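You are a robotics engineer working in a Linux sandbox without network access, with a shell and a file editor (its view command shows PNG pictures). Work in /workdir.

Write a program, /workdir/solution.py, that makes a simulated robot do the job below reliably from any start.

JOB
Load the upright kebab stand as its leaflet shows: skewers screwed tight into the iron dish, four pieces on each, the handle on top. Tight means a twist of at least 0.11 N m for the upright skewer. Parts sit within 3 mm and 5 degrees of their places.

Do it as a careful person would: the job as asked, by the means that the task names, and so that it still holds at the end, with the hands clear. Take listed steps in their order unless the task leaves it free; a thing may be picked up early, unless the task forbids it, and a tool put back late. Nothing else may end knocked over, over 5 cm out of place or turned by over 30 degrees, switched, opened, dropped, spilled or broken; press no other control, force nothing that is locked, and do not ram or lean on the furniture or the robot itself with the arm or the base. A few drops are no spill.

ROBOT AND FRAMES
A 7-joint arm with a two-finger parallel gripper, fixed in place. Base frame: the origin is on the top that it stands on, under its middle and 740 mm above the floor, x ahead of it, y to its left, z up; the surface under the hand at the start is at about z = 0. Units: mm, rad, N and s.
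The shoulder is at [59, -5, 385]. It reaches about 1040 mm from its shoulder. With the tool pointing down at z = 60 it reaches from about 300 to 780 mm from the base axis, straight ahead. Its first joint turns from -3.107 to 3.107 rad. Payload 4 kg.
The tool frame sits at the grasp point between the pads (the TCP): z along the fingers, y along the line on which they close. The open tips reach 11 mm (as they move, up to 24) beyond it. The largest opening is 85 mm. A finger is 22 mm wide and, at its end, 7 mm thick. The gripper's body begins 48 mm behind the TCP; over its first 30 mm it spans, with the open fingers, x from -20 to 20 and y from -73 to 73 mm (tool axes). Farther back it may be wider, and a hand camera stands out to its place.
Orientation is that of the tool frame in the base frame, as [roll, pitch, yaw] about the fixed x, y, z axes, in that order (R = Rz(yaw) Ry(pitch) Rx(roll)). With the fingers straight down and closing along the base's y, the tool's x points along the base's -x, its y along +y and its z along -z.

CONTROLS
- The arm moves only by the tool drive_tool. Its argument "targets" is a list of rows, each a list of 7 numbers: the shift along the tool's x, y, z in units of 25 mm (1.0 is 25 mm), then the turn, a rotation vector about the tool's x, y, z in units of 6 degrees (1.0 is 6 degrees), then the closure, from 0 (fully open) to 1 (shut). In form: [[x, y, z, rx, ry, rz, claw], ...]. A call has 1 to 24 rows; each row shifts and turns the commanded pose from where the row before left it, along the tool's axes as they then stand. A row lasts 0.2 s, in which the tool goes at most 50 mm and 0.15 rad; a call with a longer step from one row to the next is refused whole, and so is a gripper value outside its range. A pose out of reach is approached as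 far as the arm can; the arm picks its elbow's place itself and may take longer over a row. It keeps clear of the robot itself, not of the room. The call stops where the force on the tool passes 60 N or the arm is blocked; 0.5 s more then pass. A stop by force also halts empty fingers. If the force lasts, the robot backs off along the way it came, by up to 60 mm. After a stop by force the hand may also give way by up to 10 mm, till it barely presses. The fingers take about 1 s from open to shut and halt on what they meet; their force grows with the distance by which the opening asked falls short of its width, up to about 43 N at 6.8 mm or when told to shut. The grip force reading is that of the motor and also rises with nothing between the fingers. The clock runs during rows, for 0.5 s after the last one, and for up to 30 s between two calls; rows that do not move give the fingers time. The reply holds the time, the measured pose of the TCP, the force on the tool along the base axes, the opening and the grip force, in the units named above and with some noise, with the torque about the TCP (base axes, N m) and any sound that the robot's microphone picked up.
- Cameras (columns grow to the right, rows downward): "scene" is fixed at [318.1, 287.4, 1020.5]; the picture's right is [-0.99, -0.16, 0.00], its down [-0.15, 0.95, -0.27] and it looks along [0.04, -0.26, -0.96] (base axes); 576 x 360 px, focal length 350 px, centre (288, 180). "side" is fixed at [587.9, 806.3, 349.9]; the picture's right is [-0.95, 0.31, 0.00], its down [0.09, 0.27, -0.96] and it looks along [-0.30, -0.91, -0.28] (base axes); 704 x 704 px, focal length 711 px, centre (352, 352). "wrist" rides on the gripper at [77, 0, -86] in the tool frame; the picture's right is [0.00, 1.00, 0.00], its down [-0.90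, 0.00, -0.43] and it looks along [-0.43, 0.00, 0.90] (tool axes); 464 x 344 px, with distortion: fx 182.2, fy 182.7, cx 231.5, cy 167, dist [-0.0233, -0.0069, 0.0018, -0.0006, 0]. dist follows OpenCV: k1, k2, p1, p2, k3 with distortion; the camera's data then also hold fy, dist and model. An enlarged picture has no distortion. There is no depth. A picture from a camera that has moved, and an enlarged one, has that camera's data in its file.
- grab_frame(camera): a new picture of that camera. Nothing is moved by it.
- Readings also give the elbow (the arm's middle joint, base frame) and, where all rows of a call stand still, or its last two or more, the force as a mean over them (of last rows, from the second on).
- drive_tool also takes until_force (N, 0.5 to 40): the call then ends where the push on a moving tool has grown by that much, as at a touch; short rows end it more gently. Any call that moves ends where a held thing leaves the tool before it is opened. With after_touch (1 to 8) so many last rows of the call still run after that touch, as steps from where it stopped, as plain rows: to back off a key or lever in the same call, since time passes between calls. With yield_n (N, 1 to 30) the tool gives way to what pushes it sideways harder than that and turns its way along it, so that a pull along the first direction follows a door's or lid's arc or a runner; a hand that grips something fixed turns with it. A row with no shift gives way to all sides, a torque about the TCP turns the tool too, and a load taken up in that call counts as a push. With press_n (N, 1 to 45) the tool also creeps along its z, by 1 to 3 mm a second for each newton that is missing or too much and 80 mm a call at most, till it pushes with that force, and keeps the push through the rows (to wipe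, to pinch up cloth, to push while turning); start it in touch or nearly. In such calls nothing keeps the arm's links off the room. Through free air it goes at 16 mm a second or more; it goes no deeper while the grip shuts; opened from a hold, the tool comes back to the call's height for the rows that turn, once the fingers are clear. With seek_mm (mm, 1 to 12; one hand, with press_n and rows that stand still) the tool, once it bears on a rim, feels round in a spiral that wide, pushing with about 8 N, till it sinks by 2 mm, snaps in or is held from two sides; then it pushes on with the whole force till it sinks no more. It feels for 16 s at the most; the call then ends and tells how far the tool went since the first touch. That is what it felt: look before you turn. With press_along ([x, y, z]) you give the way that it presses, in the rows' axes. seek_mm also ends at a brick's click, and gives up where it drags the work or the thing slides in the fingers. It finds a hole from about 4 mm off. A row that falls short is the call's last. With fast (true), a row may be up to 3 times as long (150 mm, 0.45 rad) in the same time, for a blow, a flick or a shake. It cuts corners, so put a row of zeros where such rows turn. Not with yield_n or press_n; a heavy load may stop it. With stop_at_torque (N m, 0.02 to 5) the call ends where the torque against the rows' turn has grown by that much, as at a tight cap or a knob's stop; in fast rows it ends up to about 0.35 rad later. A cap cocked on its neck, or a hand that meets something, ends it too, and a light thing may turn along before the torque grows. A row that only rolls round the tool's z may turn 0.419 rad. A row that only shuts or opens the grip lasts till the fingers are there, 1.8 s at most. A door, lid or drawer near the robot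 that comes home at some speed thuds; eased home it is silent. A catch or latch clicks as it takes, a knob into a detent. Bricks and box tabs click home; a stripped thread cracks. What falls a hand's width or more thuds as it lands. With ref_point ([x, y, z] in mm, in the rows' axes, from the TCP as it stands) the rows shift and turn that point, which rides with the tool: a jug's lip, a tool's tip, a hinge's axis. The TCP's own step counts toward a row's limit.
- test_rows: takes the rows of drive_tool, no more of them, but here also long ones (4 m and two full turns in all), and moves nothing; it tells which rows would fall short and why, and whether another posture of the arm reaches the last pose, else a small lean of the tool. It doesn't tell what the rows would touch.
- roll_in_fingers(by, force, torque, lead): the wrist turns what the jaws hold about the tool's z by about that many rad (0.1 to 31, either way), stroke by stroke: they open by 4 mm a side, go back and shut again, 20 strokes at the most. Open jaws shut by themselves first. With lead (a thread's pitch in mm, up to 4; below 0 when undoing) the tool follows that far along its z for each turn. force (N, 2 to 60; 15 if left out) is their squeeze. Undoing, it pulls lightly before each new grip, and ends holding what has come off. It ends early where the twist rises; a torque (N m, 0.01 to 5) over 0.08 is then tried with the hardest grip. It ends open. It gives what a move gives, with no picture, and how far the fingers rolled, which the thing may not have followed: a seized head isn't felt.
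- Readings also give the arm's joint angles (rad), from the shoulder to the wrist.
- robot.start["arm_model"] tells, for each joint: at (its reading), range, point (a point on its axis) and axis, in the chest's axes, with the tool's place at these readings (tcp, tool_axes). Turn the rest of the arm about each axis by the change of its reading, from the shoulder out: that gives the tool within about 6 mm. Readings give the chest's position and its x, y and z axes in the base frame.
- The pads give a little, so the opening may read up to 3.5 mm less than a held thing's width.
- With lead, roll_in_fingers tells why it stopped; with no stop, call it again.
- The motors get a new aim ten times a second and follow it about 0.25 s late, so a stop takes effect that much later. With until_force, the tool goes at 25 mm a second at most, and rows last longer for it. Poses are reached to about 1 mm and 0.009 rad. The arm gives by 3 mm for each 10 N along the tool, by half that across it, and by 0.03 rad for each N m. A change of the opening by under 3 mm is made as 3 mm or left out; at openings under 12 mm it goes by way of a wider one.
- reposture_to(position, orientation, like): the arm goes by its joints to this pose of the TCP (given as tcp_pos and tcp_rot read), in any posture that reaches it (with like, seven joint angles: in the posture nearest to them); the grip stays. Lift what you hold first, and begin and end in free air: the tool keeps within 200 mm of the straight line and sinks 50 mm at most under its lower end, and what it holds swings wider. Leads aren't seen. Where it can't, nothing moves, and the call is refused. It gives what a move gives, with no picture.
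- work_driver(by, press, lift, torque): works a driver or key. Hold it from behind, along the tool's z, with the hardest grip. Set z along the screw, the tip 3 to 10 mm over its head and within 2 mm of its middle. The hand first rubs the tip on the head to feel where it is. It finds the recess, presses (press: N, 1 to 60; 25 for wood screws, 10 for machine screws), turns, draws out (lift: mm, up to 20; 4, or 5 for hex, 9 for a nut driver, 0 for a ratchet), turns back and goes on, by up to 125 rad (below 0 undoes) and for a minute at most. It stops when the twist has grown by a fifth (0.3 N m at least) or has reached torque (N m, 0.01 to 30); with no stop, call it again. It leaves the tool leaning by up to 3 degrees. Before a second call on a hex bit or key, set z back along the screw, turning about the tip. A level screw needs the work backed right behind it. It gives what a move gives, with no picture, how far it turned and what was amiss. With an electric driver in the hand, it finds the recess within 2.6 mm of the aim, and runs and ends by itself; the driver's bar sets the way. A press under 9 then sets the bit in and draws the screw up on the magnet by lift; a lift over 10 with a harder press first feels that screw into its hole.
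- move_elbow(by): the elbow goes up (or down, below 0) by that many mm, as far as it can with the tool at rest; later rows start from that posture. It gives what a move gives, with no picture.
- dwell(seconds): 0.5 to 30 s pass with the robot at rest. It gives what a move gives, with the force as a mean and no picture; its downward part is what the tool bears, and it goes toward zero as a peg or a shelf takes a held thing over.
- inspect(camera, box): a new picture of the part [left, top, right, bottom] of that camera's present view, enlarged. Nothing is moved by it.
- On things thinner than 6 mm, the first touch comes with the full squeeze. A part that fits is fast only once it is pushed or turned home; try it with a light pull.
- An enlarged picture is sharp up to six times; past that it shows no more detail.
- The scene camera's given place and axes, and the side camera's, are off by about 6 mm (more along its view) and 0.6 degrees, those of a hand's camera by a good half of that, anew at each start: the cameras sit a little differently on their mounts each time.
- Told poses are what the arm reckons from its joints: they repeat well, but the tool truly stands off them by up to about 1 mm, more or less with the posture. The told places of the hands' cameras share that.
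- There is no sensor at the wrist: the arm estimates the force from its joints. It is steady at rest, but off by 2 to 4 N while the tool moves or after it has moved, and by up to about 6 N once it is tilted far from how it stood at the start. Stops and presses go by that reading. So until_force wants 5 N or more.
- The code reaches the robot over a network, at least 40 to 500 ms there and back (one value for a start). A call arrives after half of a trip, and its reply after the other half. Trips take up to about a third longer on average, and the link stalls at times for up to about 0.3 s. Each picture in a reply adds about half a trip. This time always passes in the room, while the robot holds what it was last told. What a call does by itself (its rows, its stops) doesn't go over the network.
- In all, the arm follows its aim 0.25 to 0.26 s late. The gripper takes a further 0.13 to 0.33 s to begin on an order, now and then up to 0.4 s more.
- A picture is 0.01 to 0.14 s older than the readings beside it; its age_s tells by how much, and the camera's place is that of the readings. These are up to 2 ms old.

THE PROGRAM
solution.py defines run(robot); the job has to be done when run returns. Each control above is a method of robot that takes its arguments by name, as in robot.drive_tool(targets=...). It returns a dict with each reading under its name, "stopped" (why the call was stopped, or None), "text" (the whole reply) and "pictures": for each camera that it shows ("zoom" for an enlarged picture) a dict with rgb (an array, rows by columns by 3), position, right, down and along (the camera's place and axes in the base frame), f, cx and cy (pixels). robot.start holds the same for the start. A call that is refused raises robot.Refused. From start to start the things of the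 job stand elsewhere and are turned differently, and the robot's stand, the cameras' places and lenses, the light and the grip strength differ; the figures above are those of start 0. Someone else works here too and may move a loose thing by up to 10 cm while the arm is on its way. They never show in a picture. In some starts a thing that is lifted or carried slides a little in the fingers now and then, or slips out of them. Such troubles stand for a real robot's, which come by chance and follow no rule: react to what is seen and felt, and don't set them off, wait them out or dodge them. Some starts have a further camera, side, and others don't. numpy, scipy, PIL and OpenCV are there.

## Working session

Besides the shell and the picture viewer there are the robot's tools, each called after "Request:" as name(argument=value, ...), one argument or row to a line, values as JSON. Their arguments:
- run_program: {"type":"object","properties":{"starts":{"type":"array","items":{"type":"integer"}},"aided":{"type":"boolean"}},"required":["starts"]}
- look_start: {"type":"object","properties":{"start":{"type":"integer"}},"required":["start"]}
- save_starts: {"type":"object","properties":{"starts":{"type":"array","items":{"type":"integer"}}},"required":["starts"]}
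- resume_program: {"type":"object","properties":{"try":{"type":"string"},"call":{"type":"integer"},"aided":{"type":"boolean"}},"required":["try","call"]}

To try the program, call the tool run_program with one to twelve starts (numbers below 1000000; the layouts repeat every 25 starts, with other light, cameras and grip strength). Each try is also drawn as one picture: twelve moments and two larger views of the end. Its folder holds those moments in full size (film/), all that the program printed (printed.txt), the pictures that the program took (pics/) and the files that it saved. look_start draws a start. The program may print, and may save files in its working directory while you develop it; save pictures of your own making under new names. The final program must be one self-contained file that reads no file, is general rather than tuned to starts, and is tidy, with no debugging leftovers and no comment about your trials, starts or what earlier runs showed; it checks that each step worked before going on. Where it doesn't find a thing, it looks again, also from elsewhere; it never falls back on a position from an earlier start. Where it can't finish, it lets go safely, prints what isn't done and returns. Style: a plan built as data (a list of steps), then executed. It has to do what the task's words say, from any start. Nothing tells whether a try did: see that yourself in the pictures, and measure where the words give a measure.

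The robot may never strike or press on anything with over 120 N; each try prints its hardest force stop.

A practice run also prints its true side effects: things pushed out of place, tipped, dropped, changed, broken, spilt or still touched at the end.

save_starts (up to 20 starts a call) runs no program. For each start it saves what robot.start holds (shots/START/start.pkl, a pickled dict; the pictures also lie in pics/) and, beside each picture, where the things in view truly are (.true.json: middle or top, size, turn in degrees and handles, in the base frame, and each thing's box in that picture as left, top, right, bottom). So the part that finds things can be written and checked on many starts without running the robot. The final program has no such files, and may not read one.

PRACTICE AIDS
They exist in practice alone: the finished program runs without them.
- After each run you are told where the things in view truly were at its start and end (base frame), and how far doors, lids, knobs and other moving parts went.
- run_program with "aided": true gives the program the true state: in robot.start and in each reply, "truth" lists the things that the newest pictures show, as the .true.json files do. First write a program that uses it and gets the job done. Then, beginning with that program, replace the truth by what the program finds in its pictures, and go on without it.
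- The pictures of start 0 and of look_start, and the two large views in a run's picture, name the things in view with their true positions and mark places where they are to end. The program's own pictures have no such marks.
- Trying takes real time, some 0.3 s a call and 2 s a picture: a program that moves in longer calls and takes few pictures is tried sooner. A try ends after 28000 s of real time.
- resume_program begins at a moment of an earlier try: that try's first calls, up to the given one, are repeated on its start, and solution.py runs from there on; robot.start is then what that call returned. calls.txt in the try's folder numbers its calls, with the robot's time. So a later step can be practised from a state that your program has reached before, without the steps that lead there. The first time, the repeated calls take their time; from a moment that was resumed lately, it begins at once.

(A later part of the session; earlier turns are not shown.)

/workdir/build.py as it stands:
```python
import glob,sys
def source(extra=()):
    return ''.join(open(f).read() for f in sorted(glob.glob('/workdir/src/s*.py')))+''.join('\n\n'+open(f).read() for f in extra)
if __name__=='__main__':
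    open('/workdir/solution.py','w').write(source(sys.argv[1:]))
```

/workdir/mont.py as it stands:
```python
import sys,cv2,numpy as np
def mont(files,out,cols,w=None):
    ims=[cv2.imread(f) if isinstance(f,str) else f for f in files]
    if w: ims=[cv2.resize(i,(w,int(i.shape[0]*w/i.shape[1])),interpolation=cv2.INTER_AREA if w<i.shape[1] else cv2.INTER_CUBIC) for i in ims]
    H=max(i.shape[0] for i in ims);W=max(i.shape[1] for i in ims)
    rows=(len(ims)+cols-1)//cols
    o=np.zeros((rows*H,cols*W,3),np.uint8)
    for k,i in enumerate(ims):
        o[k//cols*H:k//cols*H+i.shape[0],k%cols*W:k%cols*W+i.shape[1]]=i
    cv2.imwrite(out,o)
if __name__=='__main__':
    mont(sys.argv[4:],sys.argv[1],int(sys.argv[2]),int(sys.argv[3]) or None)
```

```bash
cd /workdir; cat src/s2_arm.py; cat t28.py
```

```text
# --------------------------------------------------------------------------
# The arm: reach, the hand's outline, and moves
# --------------------------------------------------------------------------

SHOULDER = np.array([60.0, 0.0, 385.0])
UPPER_ARM, FOREARM, HAND_LENGTH = 420.8, 314.3, 309.5
WRIST_REACH = (255.0, 722.0)
FULL_OPENING = 85.0
PAD_LENGTH, PAD_HALF_WIDTH, PAD_THICKNESS = 37.5, 11.0, 7.0
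PALM = 48.0
LOOSENED = "left the tool"
ROBOT_SOLIDS = [
    block(Pose(), [-85, -122, 0], [132, 225, 104]),
    post(Pose([60, 0, 0]), 62, 0, 460),
    post(Pose([-50, 175, 0]), 50, 0, 1200),
]


class Trouble(Exception):
    """An attempt at a step did not work out."""


class Unreachable(Trouble):
    """The hand has no way to a pose."""


def tip_depth(opening):
    """How far the finger tips reach beyond the TCP at this opening."""
    return float(np.sqrt(57.5 ** 2 - (opening / 2 - 5.7) ** 2) - 33.0)


@functools.lru_cache(maxsize=None)
def hand_balls(opening):
    """The hand at this opening, as balls in the tool frame."""
    y, tip = opening / 2, tip_depth(opening)
    knuckle = 60 + opening * 0.16
    parts = [
        balls_in_box([-20, -42, -104], [20, 42, -62], 20),
        balls_in_box([-20, -24, -70], [20, 24, -PALM]),
        balls_in_box([-54, -20, -122], [-30, 20, -83]),
        balls_in_box([31, -47, -164], [77, 47, -141], 12),
        balls_along([0, 0, -135], [0, 0, -260], 40),
        balls_along([40, 0, -122], [70, 0, -106], 9),
        [[80, 0, -100, 21], [0, 0, -HAND_LENGTH, 62]],
    ]
    for side in (-1, 1):
        parts += [
            balls_in_box([-PAD_HALF_WIDTH, side * y, tip - PAD_LENGTH],
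                         [PAD_HALF_WIDTH, side * (y + PAD_THICKNESS), tip]),
            balls_in_box([-7.5, side * (y + 3), tip - 42], [7.5, side * (y + 13), tip - 6]),
            balls_in_box([-16, side * y, tip - 58], [16, side * (y + 31), tip - 40]),
        ]
        for x in (-8, 8):
            parts.append(balls_along([x, side * (y + 23), tip - 52], [x, side * (knuckle - 8), -82], 9))
            parts.append(balls_along([1.5 * x, side * (y + 7), tip - 48], [1.5 * x, side * 13, -75], 8))
    return np.vstack(parts)


def finger_solids(pose, opening):
    """What the fingers hide from the hand camera."""
    y, tip = opening / 2 + 0.3, tip_depth(opening)
    sides = pose, pose @ Pose(R=spin(np.pi))
    return [block(side, low, high) for side in sides for low, high in (
        ([-12.5, y, tip - 40], [12.5, y + 9, tip + 1.5]),
        ([-9, y, tip - 44], [9, y + 16, tip - 5]),
        ([-18, y + 3, tip - 75], [18, y + 34, tip - 36]))]


def wrist_of(pose):
    return pose.p - pose.axis * HAND_LENGTH


def arm_plane(wrist):
    """Joints 1, 2 and 4 with the elbow on top, the forearm's direction and the elbow's axis."""
    to_wrist = wrist - SHOULDER
    turn, span = bearing(to_wrist), norm(to_wrist)
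    elbow = np.arccos(np.clip((span ** 2 - UPPER_ARM ** 2 - FOREARM ** 2) / (2 * UPPER_ARM * FOREARM), -1, 1))
    shoulder = np.arccos(to_wrist[2] / span) - np.arctan2(FOREARM * np.sin(elbow), UPPER_ARM + FOREARM * np.cos(elbow))
    forearm = heading(turn) * np.sin(shoulder + elbow) + UP * np.cos(shoulder + elbow)
    return (turn, shoulder, elbow), forearm, heading(turn + np.pi / 2)


def untwisted_axes(wrist, direction):
    """The tool's axes when it points this way and is not rolled against the forearm."""
    _, forearm, across = arm_plane(wrist)
    x = np.cross(forearm, across)
    return swing(forearm, direction) @ np.column_stack([x, np.cross(forearm, x), forearm])


def twist_of(pose):
    relative = untwisted_axes(wrist_of(pose), pose.axis).T @ pose.R
    return -bearing(relative[:, 0])


def posture(pose):
    """Joint angles that roughly reach the pose with the elbow on top."""
    (turn, shoulder, elbow), forearm, across = arm_plane(wrist_of(pose))
    hinge = np.cross(forearm, pose.axis)
    side = 1.0 if hinge @ across >= 0 else -1.0
    bend = side * angle_between(forearm, pose.axis)
    roll = np.arctan2(side * hinge @ np.cross(across, forearm), side * hinge @ across)
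    roll *= min(1.0, abs(bend) / 0.35)
    return np.array([turn, shoulder, 0.0, elbow, roll, bend, twist_of(pose) - roll])


def reachable(pose, slack=0.0):
    to_wrist = wrist_of(pose) - SHOULDER
    if not WRIST_REACH[0] - slack <= norm(to_wrist) <= WRIST_REACH[1] + slack or norm(to_wrist[:2]) < 170:
        return False
    q = np.abs(posture(pose))
    return bool(q[0] < 2.9 and q[1] < 2.0 and q[5] < 1.9 and q[6] < 2.85 + slack / 40)


def between(start, end):
    """Poses from start to end that keep the wrist in reach and joint 7 within its range."""
    wrists = wrist_of(start), wrist_of(end)
    twists = twist_of(start), twist_of(end)
    turn = abs(twists[1] - twists[0]) + angle_between(start.axis, end.axis)
    count = int(max(norm(wrists[1] - wrists[0]) / 20, turn / 0.1)) + 1
    nearest = min(260.0, *(norm((w - SHOULDER)[:2]) for w in wrists))
    poses = []
    for s in np.arange(1, count) / count:
        wrist = wrists[0] + s * (wrists[1] - wrists[0]) - SHOULDER
        least = np.sqrt(max(nearest ** 2, WRIST_REACH[0] ** 2 - wrist[2] ** 2))
        wrist[:2] = unit(wrist[:2]) * max(norm(wrist[:2]), least)
        direction = unit(start.axis + s * (end.axis - start.axis))
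        axes = untwisted_axes(wrist + SHOULDER, direction) @ spin(-twists[0] - s * (twists[1] - twists[0]))
        poses.append(Pose(wrist + SHOULDER + direction * HAND_LENGTH, axes))
    return poses + [end]


def blend(start, end, share):
    return Pose(start.p + share * (end.p - start.p), start.R @ rot(rotvec(start.R.T @ end.R) * share))


def straight(start, end, step=15.0):
    count = int(max(norm(end.p - start.p) / step, norm(rotvec(start.R.T @ end.R)) / 0.1)) + 1
    return [blend(start, end, (k + 1) / count) for k in range(count)]


class Arm:
    """Moves the hand through the known obstacles and keeps the latest readings."""

    def __init__(self, robot, solids):
        self.robot, self.solids = robot, solids
        self.load = None
        self.read(robot.start)
        self.asked = min(self.opening, FULL_OPENING)

    @property
    def closure(self):
        return float(1 - self.asked / FULL_OPENING)

    def read(self, reply):
        self.reply = reply
        self.pose = Pose(reply["tcp_pos"], Rotation.from_euler("xyz", reply["tcp_rot"]).as_matrix())
        self.joints = np.array(reply["joint angles"])
        self.opening, self.squeeze = reply["width"], reply["grasp_force"]
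        self.force = np.array(reply.get("mean force", reply["contact_force"]))
        self.torque = np.array(reply["wrist_torque"])
        return reply["stopped"]

    def balls(self, opening=None, load=None):
        """The hand, with what it carries."""
        balls = hand_balls(round(min(FULL_OPENING, self.opening if opening is None else opening)))
        load = self.load if load is None else load
        return balls if load is None else np.vstack([balls, load])

    def rows(self, path, step):
        """Rows of drive_tool that follow the path from where the tool is, starting and ending gently."""
        path = [self.pose] + path
        effort = np.cumsum([0.0] + [max(norm(b.p - a.p) / step, norm(rotvec(a.R.T @ b.R)) / 0.135, 1e-6)
                                    for a, b in zip(path, path[1:])])
        shares = np.ones(int(effort[-1]) + 1)
        if len(shares) > 2 and step > 10:
            shares = np.concatenate([[0.4], shares, [0.4]])
        rows, last = [], self.pose
        for place in np.interp(np.cumsum(shares) / shares.sum() * effort[-1], effort, np.arange(len(path))):
            k = min(int(place), len(path) - 2)
            pose = blend(path[k], path[k + 1], place - k)
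            change = last.inverse() @ pose
            rows.append([*(change.p / 25).tolist(), *(rotvec(change.R) / (6 * DEG)).tolist(), self.closure])
            last = pose
        return rows

    def can_follow(self, path):
        """Asks the robot whether its joints allow the path."""
        rows = self.rows(path, 40.0)
        group = len(rows) // 24 + 1
        merged = []
        for first in range(0, len(rows), group):
            change = Pose()
            for row in rows[first:first + group]:
                change = change @ Pose(np.array(row[:3]) * 25, rot(np.array(row[3:6]) * 6 * DEG))
            merged.append([*(change.p / 25).tolist(), *(rotvec(change.R) / (6 * DEG)).tolist(), self.closure])
        reply = self.robot.test_rows(targets=merged)
        return "would fall short" not in reply

    def drive(self, rows, **guard):
        """Runs the rows; returns why they stopped early, if they did."""
        for part in np.array_split(rows, (len(rows) + 23) // 24):
            stopped = self.read(self.robot.drive_tool(targets=part.tolist(), **guard))
            if stopped:
                break
        if stopped and "passed its limit" in stopped:
            raise Trouble("the hand has struck something")
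        if self.load is not None and (stopped and LOOSENED in stopped or not self.gripping()):
            self.grip(self.asked)
            if not self.gripping():
                raise Trouble("the part has slipped out of the fingers")
        return stopped

    def follow(self, path, step=40.0, **guard):
        """Drives along the path; returns why it stopped early, if it did."""
        for _ in range(3):
            stopped = self.drive(self.rows(path, step) + [self.still()] * (0 if guard else 2), **guard)
            if not stopped or LOOSENED not in stopped:
                break
            gone = np.argmin([norm(pose.p - self.pose.p) + 100 * norm(pose.R - self.pose.R) for pose in path])
            path = path[min(gone + 1, len(path) - 1):]
        return stopped

    def line(self, goal, step=25.0, **guard):
        return self.follow(straight(self.pose, goal), step, **guard)

    def settle(self, goal, point=(0, 0, 0), within=1.2):
        """Takes out the error at this point of the tool's frame, as far as the joints' steps allow."""
        for _ in range(6):
            error = goal(point) - self.pose(point)
            if norm(rotvec(self.pose.R.T @ goal.R)) > 0.015:
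                self.follow([goal])
            elif norm(error * [1, 1, 0.5]) > within:
                self.follow([self.pose.shifted(error)])
            else:
                break

    def roll(self, angle, sink=0.0):
        """Turns the tool about its own z and advances along it."""
        count = int(abs(angle) / 0.3) + 1
        row = [0, 0, sink / count / 25, 0, 0, angle / count / (6 * DEG), self.closure]
        return self.drive([row] * count + [self.still()])

    def still(self):
        return [0, 0, 0, 0, 0, 0, self.closure]

    def grip(self, opening):
        """Opens or shuts the fingers. The order is given again if they halt on nothing."""
        self.asked = min(opening, FULL_OPENING)
        for _ in range(4):
            self.read(self.robot.drive_tool(targets=[self.still()] * 3))
            if abs(self.opening - self.asked) < 1.5 or self.opening > self.asked and self.squeeze > 2.5:
                break

    def gripping(self):
        """Whether something keeps the fingers apart."""
        return self.opening - self.asked + 0.25 * min(self.squeeze, 2.0) > 1.0

    def route(self, goal, margin):
        """A clear path to the goal: the direct one, or else the lowest one that goes over things."""
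        balls, solids = self.balls(), self.solids()
        ends = clearance([self.pose, goal], balls, solids)
        for height in (0, 60, 100, 140, 180, 220, 260, 300, 340, 380, 420):
            over = [self.lifted(pose, height) for pose in (self.pose, goal)]
            rise = straight(self.pose, over[0]) if over[0] is not self.pose else []
            fall = straight(over[1], goal) if over[1] is not goal else []
            across = between(*over)
            if not all(reachable(pose, 5) for pose in across + fall):
                continue
            gaps = [clearance(part, balls, solids).min() if part else margin for part in (rise, across, fall)]
            if (gaps[0] >= min(ends[0], 3) - 3 and gaps[2] >= min(ends[1], 3) - 1
                    and gaps[1] >= min(margin, max(ends.min(), 0.4 * margin) - 0.5)):
                return rise + across + fall
        raise Unreachable("no clear way for the hand")

    @staticmethod
    def lifted(pose, height):
        """The pose raised to this height, drawn inward where the arm would not reach."""
        if pose.p[2] >= height:
            return pose
        pose = pose.raised(height - pose.p[2])
        to_wrist = wrist_of(pose) - SHOULDER
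        allowed = np.sqrt(max((WRIST_REACH[1] - 2) ** 2 - to_wrist[2] ** 2, 0))
        return pose.shifted(-heading(bearing(to_wrist)) * max(0, norm(to_wrist[:2]) - allowed))

    def straighten(self):
        """Brings the elbow back on top, with the hand in free air."""
        balls, solids = self.balls(), self.solids()
        for height in (0, 200, 260, 320, 380):
            pose = self.lifted(self.pose, height)
            if clearance([pose.raised(-30)], balls, solids)[0] > 30:
                break
        if pose is not self.pose:
            self.line(pose)
        try:
            self.read(self.robot.reposture_to(position=self.reply["tcp_pos"], orientation=self.reply["tcp_rot"],
                                              like=posture(self.pose).tolist()))
        except self.robot.Refused:
            pass

    def travel(self, goal, margin=20.0, then=()):
        """Goes to the goal through free air, in a posture from which the poses after it can be reached."""
        for _ in range(5):
            stopped = self.follow(self.way(goal, margin, list(then)))
            if not stopped and norm(self.pose.p - goal.p) < 5:
                return
        raise Unreachable(f"the hand did not arrive ({stopped})")

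    def way(self, goal, margin, then):
        """A path to the goal that the joints allow; the posture is changed first if need be."""
        changes = [self.straighten, lambda: self.jump(goal, margin)]
        crooked = abs(self.joints[2]) > 0.9 or abs(self.joints[4]) > 2.0
        for prepare in changes if crooked else [None] + changes:
            if prepare:
                prepare()
            path = self.route(goal, margin)
            if self.can_follow(path + then):
                return path
        raise Unreachable("the arm cannot get there")

    def jump(self, goal, margin):
        """Goes high over the goal and takes up the posture that suits it."""
        high = self.lifted(goal, 330)
        self.follow(self.route(high, margin))
        try:
            self.read(self.robot.reposture_to(position=high.p.tolist(), like=posture(high).tolist(),
                                              orientation=Rotation.from_matrix(high.R).as_euler("xyz").tolist()))
        except self.robot.Refused as refusal:
            raise Unreachable(f"the arm cannot get there ({refusal})") from refusal
from lib import *
def spectrum(view, foot, counts):
    toward = bearing(foot.local(view.pose.p))
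    angles = toward + np.arange(-50, 50.1, 0.5) * DEG
    pts = np.array([heading(a) for a in angles])[:, None] * 13.5 + np.arange(3, 13.1, 1.0)[:, None] * UP
    light = np.nan_to_num(view.at(foot(pts))[..., 0]).mean(1)
    light = (light - ndimage.gaussian_filter1d(light, 16)) * np.hanning(len(light))
    return np.array([np.mean(light * np.exp(1j * n * angles)) for n in counts])
def series(r):
    L=runlog(r); log=L['log']; out=[]; cur=None; dish=None; model=None
    for i,e in enumerate(log):
        if e['tag']=='calibrate': dish=Pose(e['values'][1],spin(e['values'][2]*DEG))
        if e['tag']=='stand': dish=Pose(dish.p+e['values'][1],spin(dish.yaw+e['values'][2]*DEG))
        if e['tag']=='STEP': cur=None
        if e['tag']=='stand' and log[i+1]['tag']=='pinch':
            v=e['views'][0]; at=min(POSTS,key=lambda a:norm(dish(a)-v.hand.p)); foot=dish@Pose(at+UP*BOSS_TOP)
            if cur is None: cur=[]; out.append(cur)
            cur.append((v,foot,log[i+1]['values']))
    return out
if __name__=='__main__':
  S=series('026_start506'); N=np.arange(14,40)
  print(dict(zip(N.tolist(),np.mean([np.abs(spectrum(v,f,N)) for s in S for v,f,_ in s],0).round(3).tolist())))
  for r in ('026_start506','025_start403','025_start423','025_start419','025_start405'):
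    for s in series(r):
        z=np.array([spectrum(v,f,[24])[0] for v,f,_ in s])
        print(r[-3:],'amp %.3f'%np.abs(z).mean(),' '.join('%.1f(%.2f)'%(wrap(np.angle(b/a))/24/DEG,p[2][3]) for a,b,p in zip(z,z[1:],s[1:]))[:200])
```

```bash
cd /workdir; cat src/s8_eyes.py
```

```text
# --------------------------------------------------------------------------
# Finding and measuring things
# --------------------------------------------------------------------------


def first(found):
    return next((thing for thing in found if thing is not None), None)


def calibrated(views, rough, model):
    """Fits the views' mount and the empty dish together; gives the dish's pose and its support."""
    heights = [rough.raised(z) for z in range(-10, 11, 2)]
    middle = reconcile(views, [search([DISH_RIM], heights, view, 18, 1.5).p for view in views])
    turned = [Pose(middle, spin(turn * DEG)) for turn in range(0, 120, 3)]
    pose = max((fit(model, search(model, turned, view, 0, 1.5), views, spread(1, 0.5, 0.05, 3), 4)
                for view in views[-3:]), key=lambda result: result[1])[0]
    return fit(model, Pose(at_height(pose.p, 0), spin(pose.yaw)), views, spread(3, 0.5, 0.05, 2), 4, spread(3, 3, 0.4, 0.4))


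def spot_skewers(view, world, centre):
    """Supports and poses of what may be skewers that the map lacks, lying or upright, the best first."""
    chart = Chart(view, at_height(centre, 12), 200, 1.5)
    edges = chart.edges([1, 0, 0], 0.03)
    side = [[0, 13.7], [16, 13.7], [16, 3.5], [113, 3.5]] - np.array([SKEWER_LENGTH / 2, 0])
    shape = polygon(np.vstack([side[::-1], side * [1, -1]]), 1.5, closed=False)
    lying = [(FALLEN_SKEWER, pose.raised(world.floor(pose.p)) @ LYING, spread(2, 3, 2, 3))
             for _, pose in chart.match(edges, shape, np.arange(0, 360, 2.5) * DEG, 0.2, signed=False)]
    upright = [(SKEWER, pose.raised(world.floor(pose.p)), spread(2, 0.5, 0.3, 0.01))
               for _, pose in chart.match(edges, circle(13.4), [0.0], 0.15, signed=False)]
    taken = world.places()
    found = []
    for candidates in (lying, upright):
        places = list(taken)
        for model, pose, leeway in candidates:
            middle = pose(UP * SKEWER_LENGTH / 2)
            if len(places) < len(taken) + 8 and all(norm((middle - place)[:2]) > 15 for place in places):
                places.append(middle)
                found.append(fit(model, search(model, [pose], view, 8, 1.0), [view], leeway, 4)[::-1])
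    return sorted((result for result in found if result[0] > 0.35), key=lambda result: -result[0])


def spot_knob(views, base, near):
    """The middle of the handle's knob, if two of the views agree on a brown patch near this point."""
    lines = [[(score, view.pose.p, unit(point - view.pose.p))
              for score, point in spot_blobs(view, base, "knob", near, 130, KNOB_WIDTH / 2)[:3]] for view in views]
    best = (0.0, None)
    for pair in (pair for two in itertools.combinations(lines, 2) for pair in itertools.product(*two)):
        scores, origins, directions = map(np.array, zip(*pair))
        point = meeting(origins, directions)
        if norm(np.cross(point - origins, directions)) < 4 and point[2] > 8 and norm(point - near) < 130:
            best = max(best, (scores.sum(), point), key=lambda found: found[0])
    return best[1]


def handle_pose(views, foot, knob):
    """The handle's pose and support: level near the foot, or else leaning any way about its knob."""
    turns = [spin(turn * DEG) for turn in range(0, 120, 4)]
    level = [Pose(foot, turn) for turn in turns]
    fits = [fit(HANDLE, search(HANDLE, level, view, 26, 2.0), views, spread(3, 1, 0.3, 3)) for view in views]
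    if knob is not None and max(support for _, support in fits) < 0.75:
        leans = [rot(way) for way in [0 * UP, *ring(11 * DEG, 6), *ring(22 * DEG, 12), *ring(33 * DEG, 16)]]
        leaning = [Pose(knob, lean @ turn) @ Pose(-UP * KNOB_MIDDLE) for lean in leans for turn in turns]
        fits += [fit(HANDLE, search(HANDLE, leaning, view, 4, 2.0), views, spread(3, 3, 5, 3), 12)
                 for view in views[:2]]
    return max(fits, key=lambda result: result[1])


class Eyes:
    """Moves the hand camera about and keeps the map up to date."""

    def __init__(self, robot, arm, world):
        self.arm, self.world = arm, world
        self.cameras = Cameras(robot, arm)
        self.overviews = []
        self.scene_mount, self.scene_tones, self.hand_tones = Pose(), None, None
        self.mirages, self.rejected = [], []

    def scene(self):
        view = self.cameras.scene()
        view.seat(self.scene_mount)
        return view

    def look(self, point, depth, twist):
        """Takes the hand to where its camera sees the point; the twist counts from the way out from the base."""
        out, solids, balls = bearing(point - SHOULDER), self.world.solids(), self.arm.balls()
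        others = [solid for solid in solids if solid.distance(point) > 6]
        options = itertools.product((0, 25, 50, 90, 130), range(-50, 51, 10), (0, -20, 20, -45, 45))
        failures = 0
        for extra, lean, turn in sorted(options, key=lambda o: o[0] + 1.5 * abs(o[1]) + abs(o[2])):
            axes = rot(heading(out + np.pi / 2) * lean * DEG) @ hand_axes(out + twist + turn * DEG)
            pose = hand_at(point, axes, depth + extra)
            if not reachable(pose) or clearance([pose], balls, solids)[0] < 12:
                continue
            eye = pose(self.cameras.on_hand.p)
            sight = np.linspace(point + unit(eye - point) * 25, eye, 16)
            if min(solid.distance(sight).min() for solid in others) < 13:
                continue
            try:
                return self.arm.travel(pose)
            except Unreachable:
                failures += 1
                if failures == 4:
                    break
        raise Unreachable("no place to look from")

    def looks(self, point, depth, twists):
        """Goes round these looks from the nearer end, leaving out those that cannot be had."""
        now = twist_of(self.arm.pose)
        near = [abs(twist_of(hand_at(point, hand_axes(bearing(point - SHOULDER) + t * DEG), depth)) - now)
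                for t in (twists[0], twists[-1])]
        for twist in twists if near[0] <= near[1] else twists[::-1]:
            try:
                self.look(point, depth, twist * DEG)
            except Unreachable:
                continue
            yield twist

    # The layout

    def survey(self):
        """Looks from high up, here and there, until the dish, the leaflet, the rack and the slate are found."""
        self.arm.line(self.arm.lifted(self.arm.pose, 380))
        self.arm.roll(self.arm.joints[6] - np.clip(self.arm.joints[6], -1.5, 1.5))
        middle = bearing(self.arm.pose.p - SHOULDER)
        views = [self.cameras.scene()]
        dish = spot_dish(views[0])
        if dish:
            middle = bearing(dish.p - SHOULDER)
        found = dict(leaflet=None, rack=None, slate=None)
        done = 0
        for count, (turn, radius) in enumerate([(0, 400), (50, 400), (-50, 400), (-25, 560), (25, 560),
                                                (95, 400), (-95, 400), (140, 400), (-140, 400)], 1):
            way = middle + turn * DEG
            try:
                self.arm.travel(Pose(at_height(SHOULDER, 380) + heading(way) * radius, hand_axes(way, -15 * DEG)))
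            except Unreachable:
                continue
            views += [self.cameras.wide(), self.cameras.scene()]
            dish = dish or first(spot_dish(view) for view in views[-2:])
            if dish:
                for name, spot in (("leaflet", spot_leaflet), ("rack", spot_rack), ("slate", spot_slate)):
                    found[name] = found[name] or first(spot(view, dish) for view in views[done:])
                done = len(views)
            if count >= 3 and all(found.values()):
                break
        else:
            raise Trouble("the dish, the leaflet, the rack or the slate is not in sight")
        self.overviews = views
        self.world.dish = dish
        vars(self.world).update(found)
        self.expect_skewers(15.0)

    def expect_skewers(self, doubt):
        places = self.world.rack([[k * RACK_PITCH, 0, RACK_SIZE[2]] for k in (-1, 0, 1)])
        self.world.loose = [Part("skewer", Pose(place), doubt) for place in places]

    def calibrate(self):
        """Finds how the hand camera truly sits, from views of the empty dish all round."""
        world, views = self.world, []
        for depth, twists in ((240, (-45, 135)), (110, (-135, -45, 45, 135))):
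            for _ in self.looks(world.dish.p + UP * 15, depth, twists):
                if not views:
                    world.dish = spot_dish(self.cameras.wide()) or world.dish
                views.append(self.cameras.close(world.dish.p + UP * 15, 104))
        if len(views) < 4:
            raise Trouble("too few views of the dish")
        pose, support = calibrated(views, world.dish, world.stand_model())
        note("calibrate", views, support, pose.p, pose.yaw / DEG, views[0].mount.p, rotvec(views[0].mount.R) / DEG)  # dev
        if support < 0.55:
            raise Trouble("the dish does not fit its pictures")
        world.dish, self.cameras.mount = Pose(pose.p, spin(pose.yaw)), views[0].mount
        self.hand_tones = np.nanmedian([counter_tones(view, world.dish) for view in views[:2]], 0)

    def chart(self):
        """Maps the rack, the slate, the lid and the pieces with the calibrated camera."""
        world = self.world
        for view in self.overviews:
            seen = None if view.blinds else spot_dish(view)
            if seen and norm(seen.p - world.dish.p) < 50:
                self.scene_tones = counter_tones(view, seen)
                self.scene_mount = Pose(at_height(world.dish.p - seen.p, 0) @ view.told.R)
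                break
        for view in self.overviews:
            view.seat(self.cameras.mount if view.blinds else self.scene_mount)
        views = sorted(self.overviews, key=lambda view: not view.blinds)
        world.leaflet = first(spot_leaflet(view, world.dish) for view in views) or world.leaflet
        world.rack = first(spot_rack(view, world.dish) for view in views) or world.rack
        world.slate = first(spot_slate(view, world.dish) for view in views) or world.slate
        self.expect_skewers(8.0)
        views = [self.cameras.wide() for _ in self.looks(world.slate.p, 300, (-90, 0, 90))]
        fits = [fit(SLATE_EDGES, search(SLATE_EDGES, [world.slate], view, 16, 2.0), views, spread(5, 0.1, 0.1, 2))
                for view in views]
        pose, support = max(fits, key=lambda result: result[1], default=(None, 0.0))
        if support > 0.3:
            world.slate = Pose(at_height(pose.p, 0), spin(pose.yaw))
        world.lid = first(spot_lid(view, world.slate, world.dish) for view in views + self.overviews)
        for view in views:
            self.notice(view, world.slate.p, 330)
        note("chart", views, support, world.lid and world.slate.local(world.lid.p), len(world.loose) - 3, [(p.name[:2], *p.pose.p[:2].round().astype(int).tolist()) for p in world.loose[3:]])  # dev

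    def notice(self, view, centre, reach, names=KINDS, least=0.45):
        """Enters the pieces that a wide view shows into the map."""
        world = self.world
        base, doubt = (self.hand_tones, 4.0) if view.blinds else (self.scene_tones, 9.0)
        fitted = [(part.name, world.dish(part.pose.p)) for part in world.fitted()]
        for name in names:
            for score, point in spot_blobs(view, base, name, at_height(centre, 22), reach) if base is not None else ():
                if score < least:
                    break
                ray = unit(point - view.pose.p)
                level = world.floor(point) + 0.75 * KINDS[name].height
                point = at_height(point + ray * (level - point[2]) / ray[2], level - 0.25 * KINDS[name].height)
                behind = world.leaflet.local(point)
                if (any(norm(np.cross(place - point, ray)) < 22 for other, place in fitted if other == name)
                        or any(other == name and norm(place - point) < 15 for other, place in self.mirages)
                        or behind[1] > 0 and abs(behind[0]) < LEAFLET_WIDTH / 2):
                    continue
                known = first(part for part in world.loose if part.name == name and norm(part.pose.p - point) < 28)
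                if known is None:
                    world.loose.append(Part(name, Pose(point), doubt))
                elif known.doubt >= doubt or norm(known.pose.p - point) > 2.5 * doubt:
                    known.pose, known.doubt = Pose(point), doubt

    def hunt(self, name):
        """Looks over the counter for a piece of this kind, ever more widely."""
        world = self.world
        for least, centre, twists in ((0.4, world.slate.p, (-90, 0)), (0.3, world.dish.p, (-120, 0, 120)),
                                      (0.2, world.slate.p, (45, 135)), (0.15, world.dish.p, (-60, 60))):
            for _ in self.looks(centre, 300, twists):
                self.notice(self.cameras.wide(), centre, 450, [name], least)
                self.notice(self.scene(), world.dish.p, 550, [name], max(least, 0.4))
                if any(part.name == name for part in world.loose):
                    return
        self.mirages.clear()
        raise Trouble(f"no {name} piece is in sight")

    # The parts

    def piece(self, name):
        """Finds a loose piece of this kind and measures it."""
        world = self.world
        for _ in range(8):
            if not any(part.name == name for part in world.loose):
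                self.hunt(name)
            part = min((part for part in world.loose if part.name == name), key=self.awkwardness)
            if self.measure_piece(part):
                return part
        raise Trouble(f"no {name} piece could be measured")

    def awkwardness(self, part):
        """Low for a part that is well known and stands free."""
        gap = min([norm(other.pose.p - part.pose.p) for other in self.world.loose if other is not part] + [70])
        return 40 * part.snags + 3 * part.doubt - gap + 0.05 * norm(part.pose.p - self.world.slate.p)

    def measure_piece(self, part):
        world, sightings = self.world, []
        for _ in self.looks(part.pose.p, 65, (-120, 0, 120)):
            if not sightings:
                part.doubt = max(part.doubt, 4.0)
                self.notice(self.cameras.wide(), part.pose.p, 170)
            sightings.append(self.sight(part))
            if sightings[-1].area < 450:
                break
        seen = [sighting for sighting in sightings if sighting.area >= 450]
        pose, misfit, shown = piece_pose(part.kind, seen) if len(seen) >= 2 else (None, np.inf, 0.0)
        note("piece", [s.view for s in sightings], part.name, [round(s.area) for s in sightings], misfit, shown,  # dev
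             pose and pose.p, pose and pose.tilt / DEG)  # dev
        rejections = sum(name == part.name and norm(place - part.pose.p) < 20 for name, place in self.rejected)
        if misfit > 0.8 + 0.3 * min(rejections, 2) or len(seen) < len(sightings):
            world.loose.remove(part)
            (self.mirages if len(sightings) == 1 else self.rejected).append((part.name, part.pose.p))
            return False
        if pose.axis @ (UP + 0.3 * unit(pose.p - world.slate.p)) < 0:
            pose = pose @ Pose(R=rot([np.pi, 0, 0]))
        if pose.tilt < 9.5 * DEG:
            pose = Pose(pose.p, swing(pose.axis, UP) @ pose.R)
        part.pose, part.doubt = pose, 0.0
        world.loose = [other for other in world.loose
                       if other is part or other.name != part.name or norm(other.pose.p - pose.p) > 30]
        return True

    def sight(self, part):
        """A sighting of the piece from where the hand is; it is taken again if the piece is off its middle."""
        for _ in range(3):
            view = self.cameras.close(part.pose.p, 36)
            sighting = Sighting(view, part.kind, part.pose.p, self.hand_tones)
            if sighting.area < 300 or norm(view.onto(sighting.middle, part.pose.p[2]) - part.pose.p) < 6:
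                break
            part.pose = Pose(view.onto(sighting.middle, part.pose.p[2]))
        return sighting

    def skewer(self):
        """Measures a loose skewer: one that has got away, or else the one that is easiest to get at."""
        world = self.world
        known = [part for part in world.loose if part.name == "skewer"]
        if known and "skewer" not in world.lost:
            part = min(known, key=lambda part: 200 * part.snags + abs(norm((part.pose.p - SHOULDER)[:2]) - 450))
            if self.measure_skewer(part):
                return part
            world.loose.remove(part)
            world.mislay(part, part.pose.p)
        near = world.lost.pop("skewer", world.rack.p)
        for centre in (near, world.dish.p, world.rack.p, *(near + step for step in ring(230, 6)), world.slate.p):
            for _ in self.looks(at_height(centre, 10), 220, (-60, 60)):
                view = self.cameras.close(centre, 170)
                found = spot_skewers(view, world, centre)
                note("skewers", [view], [(round(s, 2), *p.p.round().tolist(), round(p.tilt / DEG)) for s, p in found], (centre, WORLD(world)))  # dev
                for part in (Part("skewer", pose) for _, pose in found[:2]):
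                    if self.measure_skewer(part) and all(norm(part.middle - place) > 20 for place in world.places()):
                        world.loose.append(part)
                        return part
        raise Trouble("no skewer is in sight")

    def measure_skewer(self, part):
        upright = part.pose.tilt < 20 * DEG
        model, leeway = (SKEWER, spread(3, 1, 0.3, 0.01)) if upright else (FALLEN_SKEWER, spread(3, 5, 4, 3))
        views, pose = [], part.pose
        for _ in self.looks(part.middle, 110, (-60, 0, 60)):
            views.append(self.cameras.close(pose([[0, 0, 5], [0, 0, 125]]), 22))
            if len(views) == 1:
                pose = search(model, [pose], views[0], 22 if upright else 8, 1.0)
        if len(views) < 2:
            return False
        pose, support = fit(model, pose, views, leeway, 6 if upright else 12)
        note("skewer", views, support, pose.p, pose.p - part.pose.p, pose.tilt / DEG, ((pose.p, pose.R), (part.pose.p, part.pose.R)))  # dev
        if support > 0.45:
            part.pose, part.doubt = pose, 0.0
        return support > 0.45

    def handle(self):
        """Finds the handle by its wooden knob and measures it."""
        world, tried = self.world, []
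        known = [part.pose.p for part in world.loose if part.name == "handle"]
        if "handle" in world.lost:
            known += [world.dish.p + UP * LEDGE, world.lost["handle"]]
        world.loose = [part for part in world.loose if part.name != "handle"]
        for foot in itertools.chain(known, self.knobs()):
            if all(norm(foot - place) > 25 for place in tried):
                tried.append(foot)
                pose = self.measure_handle(foot)
                if pose:
                    world.loose.append(Part("handle", pose))
                    return world.loose[-1]
        raise Trouble("the handle is not in sight")

    def measure_handle(self, foot):
        """The pose of the handle near this point, or None. If its knob shows elsewhere, the camera goes there."""
        for _ in range(2):
            views = [self.cameras.close(foot, 80) for _ in self.looks(foot + UP * KNOB_MIDDLE, 80, (-60, 0, 60))]
            if len(views) < 2:
                break
            knob = spot_knob(views, self.hand_tones, foot + UP * KNOB_MIDDLE)
            pose, support = handle_pose(views, foot, knob)
            note("handle", views, support, pose.p, pose.p - foot, pose.tilt / DEG, knob)  # dev
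            if support > 0.5:
                return pose
            if knob is None or norm(knob - UP * KNOB_MIDDLE - foot) < 20:
                break
            foot = knob - UP * KNOB_MIDDLE
        return None

    def knobs(self):
        """From one place after another, the points under brown patches that may be the handle's knob."""
        world = self.world
        beyond = world.rack.p + unit(world.rack.p - world.dish.p) * 80
        for centre, twists in ((beyond, (0, 90)), (world.dish.p, (-90, 90)), (world.slate.p, (-90, 90))):
            for _ in self.looks(centre, 280, twists):
                found = [(norm(point - beyond) / 1500 - score, point)
                         for view, base in ((self.cameras.wide(), self.hand_tones), (self.scene(), self.scene_tones))
                         if base is not None
                         for score, point in spot_blobs(view, base, "knob", at_height(centre, 25), 400, KNOB_WIDTH / 2)
                         if score > 0.3 and norm(point - world.dish.p) > 90 and world.leaflet.local(point)[1] < 185]
                for _, point in sorted(found, key=lambda blob: blob[0])[:2]:
                    yield at_height(point, world.floor(point))

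    def handle_is_at(self, seat):
        views = [self.cameras.close(seat.p, 70) for _ in self.looks(seat.p + UP * KNOB_MIDDLE, 80, (-60, 60))]
        pose, support = fit(HANDLE, seat, views, spread(2, 4, 3, 2), 12)
        note("handle on", views, support, seat.local(pose.p), pose.tilt / DEG)  # dev
        return support > 0.35 and abs(pose.p[2] - seat.p[2]) < 2 and pose.tilt < 2.5 * DEG

    def stand(self, view=None):
        """Measures the dish with what is on it, from where the hand is."""
        world = self.world
        model, leeway = world.stand_model(), spread(2, 0.7, 0.05, 2)

        def around(place, turns, view):
            turned = [Pose(place, spin(world.dish.yaw + turn * DEG)) for turn in turns]
            return fit(model, search(model, turned, view, 16, 1.5), [view], leeway, 6)

        view = view or self.stand_view()
        pose, support = fit(model, world.dish, [view], leeway, 6)
        if support < 0.5:
            pose, support = max((pose, support), around(world.dish.p, range(-12, 13, 2), view), key=lambda fits: fits[1])
        note("stand", [view], support, pose.p - world.dish.p, wrap(pose.yaw - world.dish.yaw) / DEG)  # dev
        if support >= 0.35:
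            world.dish = Pose(pose.p, spin(pose.yaw))
            return
        for seen in filter(None, map(spot_dish, (self.cameras.wide(), self.scene()))):
            pose, support = around(seen.p, range(-58, 59, 2), self.cameras.close(seen.p + UP * 15, 104))
            if support >= 0.35 or norm(seen.p - world.dish.p) > 16:
                world.dish = Pose(pose.p, spin(pose.yaw)) if support >= 0.35 else Pose(seen.p, world.dish.R)
                break
        raise Trouble("the stand is not where it was")

    def stand_view(self, also=()):
        rim = flat(circle(DISH_RADIUS, 12)[0], 15)
        tips = [at + UP * (BOSS_TOP + SKEWER_LENGTH) for at, stack in zip(POSTS, self.world.stacks) if stack]
        return self.cameras.close(np.vstack([self.world.dish(np.vstack([rim, *tips])), *also]), 14)

    def sits_on(self, name, post_number, needed=1):
        """Whether a piece of this kind shows at its seat on the skewer, from so many sides."""
        seat = self.world.dish(self.world.seat(name, post_number).p)
        outward = (bearing(seat - self.world.dish.p) - bearing(seat - SHOULDER)) / DEG
        twists = sorted(wrap(outward + turn, 360) for turn in (-50, 0, 50))
        for _ in itertools.chain([None] if needed == 1 else [], self.looks(seat, TIP + 30 - seat[2], twists)):
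            view = self.cameras.close(seat, 50)
            sighting = Sighting(view, KINDS[name], seat, self.hand_tones)
            note("height", [view], name, sighting.area, sighting.area and norm(np.cross(seat - view.pose.p, view.rays(sighting.middle))))  # dev
            needed -= sighting.area > 400 and norm(np.cross(seat - view.pose.p, view.rays(sighting.middle))) < 6
            if not needed:
                return True
        return False
```

```bash
cd /workdir; cat src/s3_view.py src/s5_map.py; sed -n 1,60p lib.py
```

```text
# --------------------------------------------------------------------------
# Pictures
# --------------------------------------------------------------------------


def sample(image, pixels):
    """The image at these pixel places (..., 2); NaN outside it."""
    flat = np.asarray(pixels, np.float32).reshape(-1, 2)
    padded = np.resize(flat, (len(flat) // 1024 + 1, 1024, 2))
    values = cv2.remap(image, padded, None, cv2.INTER_LINEAR, borderValue=(np.nan,) * 4)
    return values.reshape(-1, *image.shape[2:])[:len(flat)].reshape(pixels.shape[:-1] + image.shape[2:])


def blur(image, sigma):
    return cv2.GaussianBlur(image, (0, 0), sigma)


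def slopes(image):
    """The change per pixel along the columns and the rows."""
    return np.stack([cv2.Sobel(image, cv2.CV_32F, 1, 0, scale=0.125),
                     cv2.Sobel(image, cv2.CV_32F, 0, 1, scale=0.125)], -1)


def softened(vectors, half):
    """The vectors with their lengths eased toward one; a length of `half` gives 0.7."""
    return np.nan_to_num(vectors / np.sqrt((vectors ** 2).sum(-1, keepdims=True) + half ** 2))


def doubled(vectors):
    """The vectors with their angles doubled, so that opposite ones agree."""
    x, y = vectors[..., 0], vectors[..., 1]
    return np.stack([x * x - y * y, 2 * x * y], -1)


def tones(rgb):
    """Brightness, red against green, and yellow against blue, all as logarithms."""
    r, g, b = np.moveaxis(np.log(rgb + np.float32(12)), -1, 0)
    return np.stack([0.3 * r + 0.55 * g + 0.15 * b, r - g, (r + g) / 2 - b], -1)


class View:
    """A picture without distortion, and where it was taken from."""

    def __init__(self, picture, mount=Pose(), told=None):
        self.rgb = picture["rgb"]
        self.smooth = blur(self.rgb.astype(np.float32), 0.7)
        self.tones = tones(self.smooth)
        self.blinds = []
        self.told = told or Pose(picture["position"], Rotation.from_matrix(
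            np.column_stack([picture["right"], picture["down"], picture["along"]])).as_matrix())
        self.focal = picture["f"]
        self.centre = np.array([picture["cx"], picture["cy"]]) - 0.5
        self.seat(mount)

    def seat(self, mount):
        self.mount, self.pose = mount, self.told @ mount

    def project(self, points):
        q = self.pose.local(points)
        return q[..., :2] / np.maximum(q[..., 2:], 1.0) * self.focal + self.centre

    def at(self, points):
        return sample(self.tones, self.project(points))

    def rays(self, pixels):
        flat = (np.asarray(pixels, float) - self.centre) / self.focal
        return unit(np.concatenate([flat, np.ones_like(flat[..., :1])], -1) @ self.pose.R.T)

    def onto(self, pixels, z):
        rays = self.rays(pixels)
        return self.pose.p + rays * (z - self.pose.p[2]) / rays[..., 2:]

    def scale(self, point):
        """Pixels per millimetre at this point."""
        return self.focal / self.pose.local(point)[2]


class Chart:
    """A view redrawn from straight above, true to scale at one height."""

    def __init__(self, view, centre, reach, cell):
        self.view, self.cell = view, cell
        steps = np.arange(-int(reach / cell), int(reach / cell) + 1) * cell
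        self.points = np.stack([*np.meshgrid(steps, steps), np.zeros((len(steps),) * 2)], -1) + centre
        source = blur(view.tones, max(0.3, 0.4 * cell * view.focal / norm(view.pose.p - centre)))
        self.tones = sample(source, view.project(self.points))

    def edges(self, weights, half):
        """Where this mix of the tones rises, and which way."""
        return softened(slopes(blur(self.tones @ np.float32(weights), 0.9)) / self.cell, half)

    def distances(self, point):
        return np.linalg.norm(self.points[..., :2] - point[:2], axis=-1)

    def match(self, field, outline, turns, least, signed=True):
        """Scores and poses at which the outline (points and normals) lies on the field's edges, the best first."""
        points, normals = outline
        half = int(np.linalg.norm(points, axis=1).max() / self.cell) + 2
        field = np.pad(field if signed else doubled(field), ((half, half), (half, half), (0, 0))).astype(np.float32)
        found = []
        for turn in turns:
            R = spin(turn)[:2, :2]
            cells = np.round(points @ R.T / self.cell).astype(int) + half
            pattern = np.zeros((2 * half + 1, 2 * half + 1, 2), np.float32)
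            np.add.at(pattern, (cells[:, 1], cells[:, 0]), normals @ R.T if signed else doubled(normals @ R.T))
            scores = cv2.matchTemplate(field, pattern, cv2.TM_CCORR) / len(points)
            found += [(score, Pose(at_height(point, 0), spin(turn))) for score, point in self.peaks(scores, least, 5)]
        return sorted(found, key=lambda match: -match[0])

    def peaks(self, scores, least, size):
        top = (scores == cv2.dilate(scores, np.ones((size, size)))) & (scores > least)
        return sorted(zip(scores[top].tolist(), self.points[top]), key=lambda peak: -peak[0])


def flat(points, z):
    return np.column_stack([points, np.full(len(points), z)])


def circle(radius, count=48, centre=(0, 0)):
    """Points round a circle, and their outward normals."""
    angles = np.arange(count) * 2 * np.pi / count
    normals = np.column_stack([np.cos(angles), np.sin(angles)])
    return normals * radius + centre, normals


def polygon(corners, spacing, closed=True):
    """Points along the sides between counter-clockwise corners, and their outward normals."""
    corners = np.array(corners, float)
    points, normals = [], []
    for a, b in zip(corners if closed else corners[:-1], np.roll(corners, -1, 0)):
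        count = max(1, round(norm(b - a) / spacing))
        points.append(a + (np.arange(count)[:, None] + 0.5) / count * (b - a))
        normals.append(np.tile(unit([b[1] - a[1], a[0] - b[0]]), (count, 1)))
    return np.vstack(points), np.vstack(normals)


def rectangle(size, spacing):
    return polygon(np.array([[-1, -1], [1, -1], [1, 1], [-1, 1]]) * size[:2] / 2, spacing)


class Cameras:
    """Takes the pictures. `mount` is how the hand camera truly sits against its told place."""

    def __init__(self, robot, arm):
        self.robot, self.arm = robot, arm
        self.lens = robot.start["pictures"]["wrist"]
        self.on_hand = arm.pose.inverse() @ View(self.lens).told
        self.mount = Pose()

    def scene(self):
        return View(self.robot.grab_frame(camera="scene")["pictures"]["scene"])

    def wide(self):
        height, width = self.lens["rgb"].shape[:2]
        return self.enlarged([0, 0, width, height])

    def close(self, points, margin):
        """A picture from the hand that shows these points with a margin in millimetres."""
        q = (self.arm.pose @ self.on_hand @ self.mount).local(np.atleast_2d(points))
        pixels = q[:, :2] / q[:, 2:] * self.lens["f"] + [self.lens["cx"], self.lens["cy"]]
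        spread = margin * self.lens["f"] * np.linalg.norm(q, axis=1, keepdims=True) / q[:, 2:] ** 2
        low, high = (pixels - spread).min(0), (pixels + spread).max(0)
        full = np.array(self.lens["rgb"].shape[1::-1])
        size = full * np.clip(((high - low) / full).max(), 1 / 6, 1)
        corner = np.clip((low + high - size) / 2, 0, full - size)
        return self.enlarged(np.round([*corner, *(corner + size)]).astype(int).tolist())

    def enlarged(self, box):
        picture = self.robot.inspect(camera="wrist", box=box)["pictures"]["zoom"]
        view = View(picture, self.mount, self.arm.pose @ self.on_hand)
        view.raw, view.hand, view.w = picture, self.arm.pose, self.arm.opening  # dev
        view.blinds = finger_solids(self.arm.pose, self.arm.opening)
        return view


# --------------------------------------------------------------------------
# The rough map: what a wide picture tells
# --------------------------------------------------------------------------

SLATE_SIZE = np.array([264.0, 211.0, 12.0])
RACK_SIZE = np.array([210.0, 68.0, 14.0])
RACK_PITCH = 70.0
LEAFLET_WIDTH, LEAFLET_HEIGHT, LEAFLET_LEAN = 420.0, 305.0, 30.5 * DEG
LID_RADIUS = 126.0
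WORK_REACH = 950.0
WHITE = np.log(255 + 12)

# Least and greatest tones of each colour, against those of the counter.
COLOURS = {
    "orange": ((-3, 0.40, 0.30), (3, 3, 3)),
    "onion": ((-3, 0.11, -3), (3, 3, 0.10)),
    "green": ((-3, -3, 0.24), (3, -0.04, 3)),
    "paneer": ((0.10, -0.03, 0.07), (3, 0.14, 0.36)),
    "cream": ((-3, -0.03, 0.065), (3, 0.14, 0.40)),
    "knob": ((-3, 0.14, 0.15), (0.0, 0.45, 0.62)),
    "plain": ((-3, -0.09, -0.12), (0.25, 0.09, 0.12)),
}


def likeness(relative_tones, colour):
    """From 0 to 1, how well each pixel has the colour."""
    low, high = COLOURS[colour]
    inside = np.minimum(relative_tones - np.float32(low), np.float32(high) - relative_tones)
    return np.nan_to_num(np.clip(inside / np.float32([0.16, 0.06, 0.08]) + 0.5, 0, 1).min(-1))


def counter_tones(view, dish):
    """The tones of the counter, as seen round the dish."""
    ring = np.vstack([circle(radius, 60, dish.p[:2])[0] for radius in (97, 105, 115)])
    return np.nanmedian(view.at(flat(ring, 0)), 0)


def ring_mean(image, cell, inner, outer):
    steps = np.arange(-int(outer / cell), int(outer / cell) + 1) * cell
    radii = np.hypot(*np.meshgrid(steps, steps))
    kernel = ((radii >= inner) & (radii <= outer)).astype(np.float32)
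    return cv2.filter2D(image, -1, kernel / kernel.sum(), borderType=cv2.BORDER_CONSTANT)


def spot_dish(view):
    chart = Chart(view, at_height(SHOULDER, 15), WORK_REACH, 3.0)
    for _, pose in chart.match(chart.edges([1, 0, 0], 0.02), circle(86, 90), [0.0], 0.7):
        inside, outside = (view.at(pose(flat(circle(radius)[0], 10)))[:, 0] for radius in (70, 102))
        if np.mean(inside < outside - 0.2) > 0.6:
            return pose
    return None


def spot_slate(view, dish):
    chart = Chart(view, at_height(dish.p, SLATE_SIZE[2] / 2), 550, 5.0)
    found = chart.match(chart.edges([1, 0, 0], 0.012), rectangle(SLATE_SIZE, 6), np.arange(0, 180, 1.5) * DEG, 0.6)
    return next((pose for _, pose in found if norm((pose.p - SHOULDER)[:2]) > 200), None)


def spot_rack(view, dish):
    chart = Chart(view, at_height(dish.p, RACK_SIZE[2] / 2), 500, 4.0)
    found = chart.match(chart.edges([0, 0, -1], 0.015), rectangle(RACK_SIZE, 6), np.arange(0, 180, 2) * DEG, 0.65)
    return found[0][1] if found else None


def spot_lid(view, slate, dish):
    """The glass lid that lies beyond the slate."""
    chart = Chart(view, at_height(slate.p + unit(slate.p - dish.p) * 300, 8), 180, 2.0)
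    found = chart.match(chart.edges([1, 0, 0], 0.02), circle(LID_RADIUS, 120), [0.0], 0.45, signed=False)
    return next((pose for _, pose in found if norm(pose.p - slate.p) > 230), None)


def leaflet_face(leaflet):
    """The frame of the leaning sheet: x along its lower edge, y up the sheet."""
    return leaflet @ Pose(R=rot([np.pi / 2 - LEAFLET_LEAN, 0, 0]))


def spot_leaflet(view, dish):
    """The middle of the leaflet's lower edge, with y pointing to its back."""
    chart = Chart(view, at_height(dish.p, 0), 700, 5.0)
    half = LEAFLET_WIDTH / 2
    edge = polygon([[-half, 25], [-half, 0], [half, 0], [half, 25]], 5, closed=False)
    border, outward = polygon([[-half, 110], [-half, 0], [half, 0], [half, 110]], 8, closed=False)
    sheet = np.stack(np.meshgrid(np.arange(-180, 180, 6.0), np.arange(10, 120, 6.0)), -1).reshape(-1, 2)
    base, paper = counter_tones(view, dish), np.array([1.0, 0.0, 1.5])
    best = (0.75, None)
    for _, pose in chart.match(chart.edges(-paper, 0.008), edge, np.arange(0, 360, 1.5) * DEG, 0.5):
        face = leaflet_face(pose)
        inside, outside = (view.at(face(flat(border + step * outward, 0))) - base for step in (-13, 12))
        usual = np.median(np.nan_to_num(inside), 0)
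        printed = np.mean(view.at(face(flat(sheet, 0)))[:, 0] < base[0] + usual[0] - 0.4)
        score = np.mean(np.clip(np.nan_to_num((inside - outside) @ paper) / 0.15, -1, 1))
        if -450 < pose.local(dish.p)[1] < -80 and usual[1] < 0.12 and 0.08 < printed < 0.4 and score > best[0]:
            best = (score, pose)
    return best[1]


def spot_blobs(view, base, colour, centre, reach, radius=16.0):
    """Scores and places of the patches of this colour that stand alone on a plain ground, the best first."""
    chart = Chart(view, centre, reach, 2.0)
    relative = chart.tones - base

    def around(image, inner, outer):
        return ring_mean(np.nan_to_num(image), chart.cell, inner * radius, outer * radius)

    def patches(like):
        return blur(around(like, 0.35, 1) - around(like, 1.5, 1.9), 1.5)

    score = patches(likeness(relative, colour))
    if colour == "paneer":
        # Glare bleaches paneer. It then shows as a white patch, or on a white counter by its hole alone.
        light = chart.tones[..., 0]
        white = np.clip((light - WHITE) / 0.06 + 2.0, 0, 1)
        hole = np.clip((around(light, 0.4, 0.7) - around(light, 0, 0.15)) / 0.6, 0, 1) * around(white, 0.4, 0.8) ** 2
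        hole = blur(cv2.dilate(hole, np.ones((3, 3))), 1.5)
        score = np.max([score, patches(white) * (0.5 + 0.7 * hole), 0.42 * hole], 0)
        score *= np.clip(1 - 4 * around(likeness(relative, "onion") * (1 - white), 0, 1.3), 0, 1)
    return chart.peaks(score * around(likeness(relative, "plain"), 1.6, 2.1), 0.1, int(radius))
import sys,pickle,json,glob,time,os
sys.path.insert(0,'/workdir')
from build import source
open('/tmp/_sol.py','w').write(source())
exec(compile(source(),'/tmp/_sol.py','exec'))
from mont import mont
np.set_printoptions(precision=2,suppress=True,linewidth=170)
def start(s):
    st=pickle.load(open(f'/workdir/shots/{s}/start.pkl','rb'))
    tr={}
    for c in ('scene','wrist','side'):
        f=f'/workdir/shots/{s}/pics/000_{c}.true.json'
        if os.path.exists(f):
            for t in json.load(open(f))['things']: tr[(t['name'],tuple(t['centre']))]=t
    return st,list(tr.values())
def bgr(v): return np.ascontiguousarray(v.rgb[...,::-1])
def dots(im,px,col=(0,255,255),r=1,k=1):
    for p in np.asarray(px).reshape(-1,2):
        if np.all(np.abs(p)<1e4): cv2.circle(im,tuple(np.round(((p+.5)*k-.5)*16).astype(int).tolist()),int(r*16),col,-1,cv2.LINE_AA,4)
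def label(im,t,at=(4,16),col=(0,255,255),s=.5): cv2.putText(im,str(t),at,0,s,col,1,cv2.LINE_AA)
STARTS=sorted(int(d) for d in os.listdir('/workdir/shots'))
DATA={int(d.split('start')[1]):d for d in sorted(glob.glob('/workdir/runs/01[34]_start*'))}
def data(s): return pickle.load(open(DATA[s]+'/data.pkl','rb'))
def views(D,tag,mount=Pose()):
    out=[]
    for e in D['log']:
        if e['tag']==tag:
            v=View(e['pic'],mount); v.hand=Pose(e['p'],e['R']); v.blinds=finger_solids(v.hand,e['w']); v.truth=e['truth']; v.w=e['w']; v.q=e['q']; out.append(v)
    return out

def overlay(model,pose,v,k=2,im=None,col=(0,0,255)):
    im=cv2.resize(bgr(v),None,fx=k,fy=k,interpolation=cv2.INTER_CUBIC) if im is None else im
    pts,n=outline(model,pose,v,6); dots(im,v.project(pose(pts)),col,.9,k); return im

def runlog(r):
    d=sorted(glob.glob(f'/workdir/runs/{r}*'))[0]; L=pickle.load(open(d+'/log.pkl','rb'))
    for e in L['log']:
        vs=[]
        for x in e['views']:
            v=View({**x['raw'],'rgb':cv2.imdecode(x['png'],1)},Pose(*x['mount']),Pose(*x['told'])); v.hand=Pose(*x['hand']); v.w=x['w']; v.raw=x['raw']; v.blinds=finger_solids(v.hand,v.w); vs.append(v)
        e['views']=vs
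    return L

def mkworld(W):
    w=World()
    for k,v in W['fixed'].items(): setattr(w,k,v and Pose(*v))
    w.loose=[Part(n,Pose(*p),d) for n,p,d in W['loose']]
    w.stacks=[[Part(n,Pose(*p),d) for n,p,d in s] for s in W['stacks']]
    return w
def sheet(ims,cols,out='v/a.png',w=464):
    mont([cv2.resize(i,(w,int(w*.75)),interpolation=cv2.INTER_AREA) for i in ims],out,cols)
```

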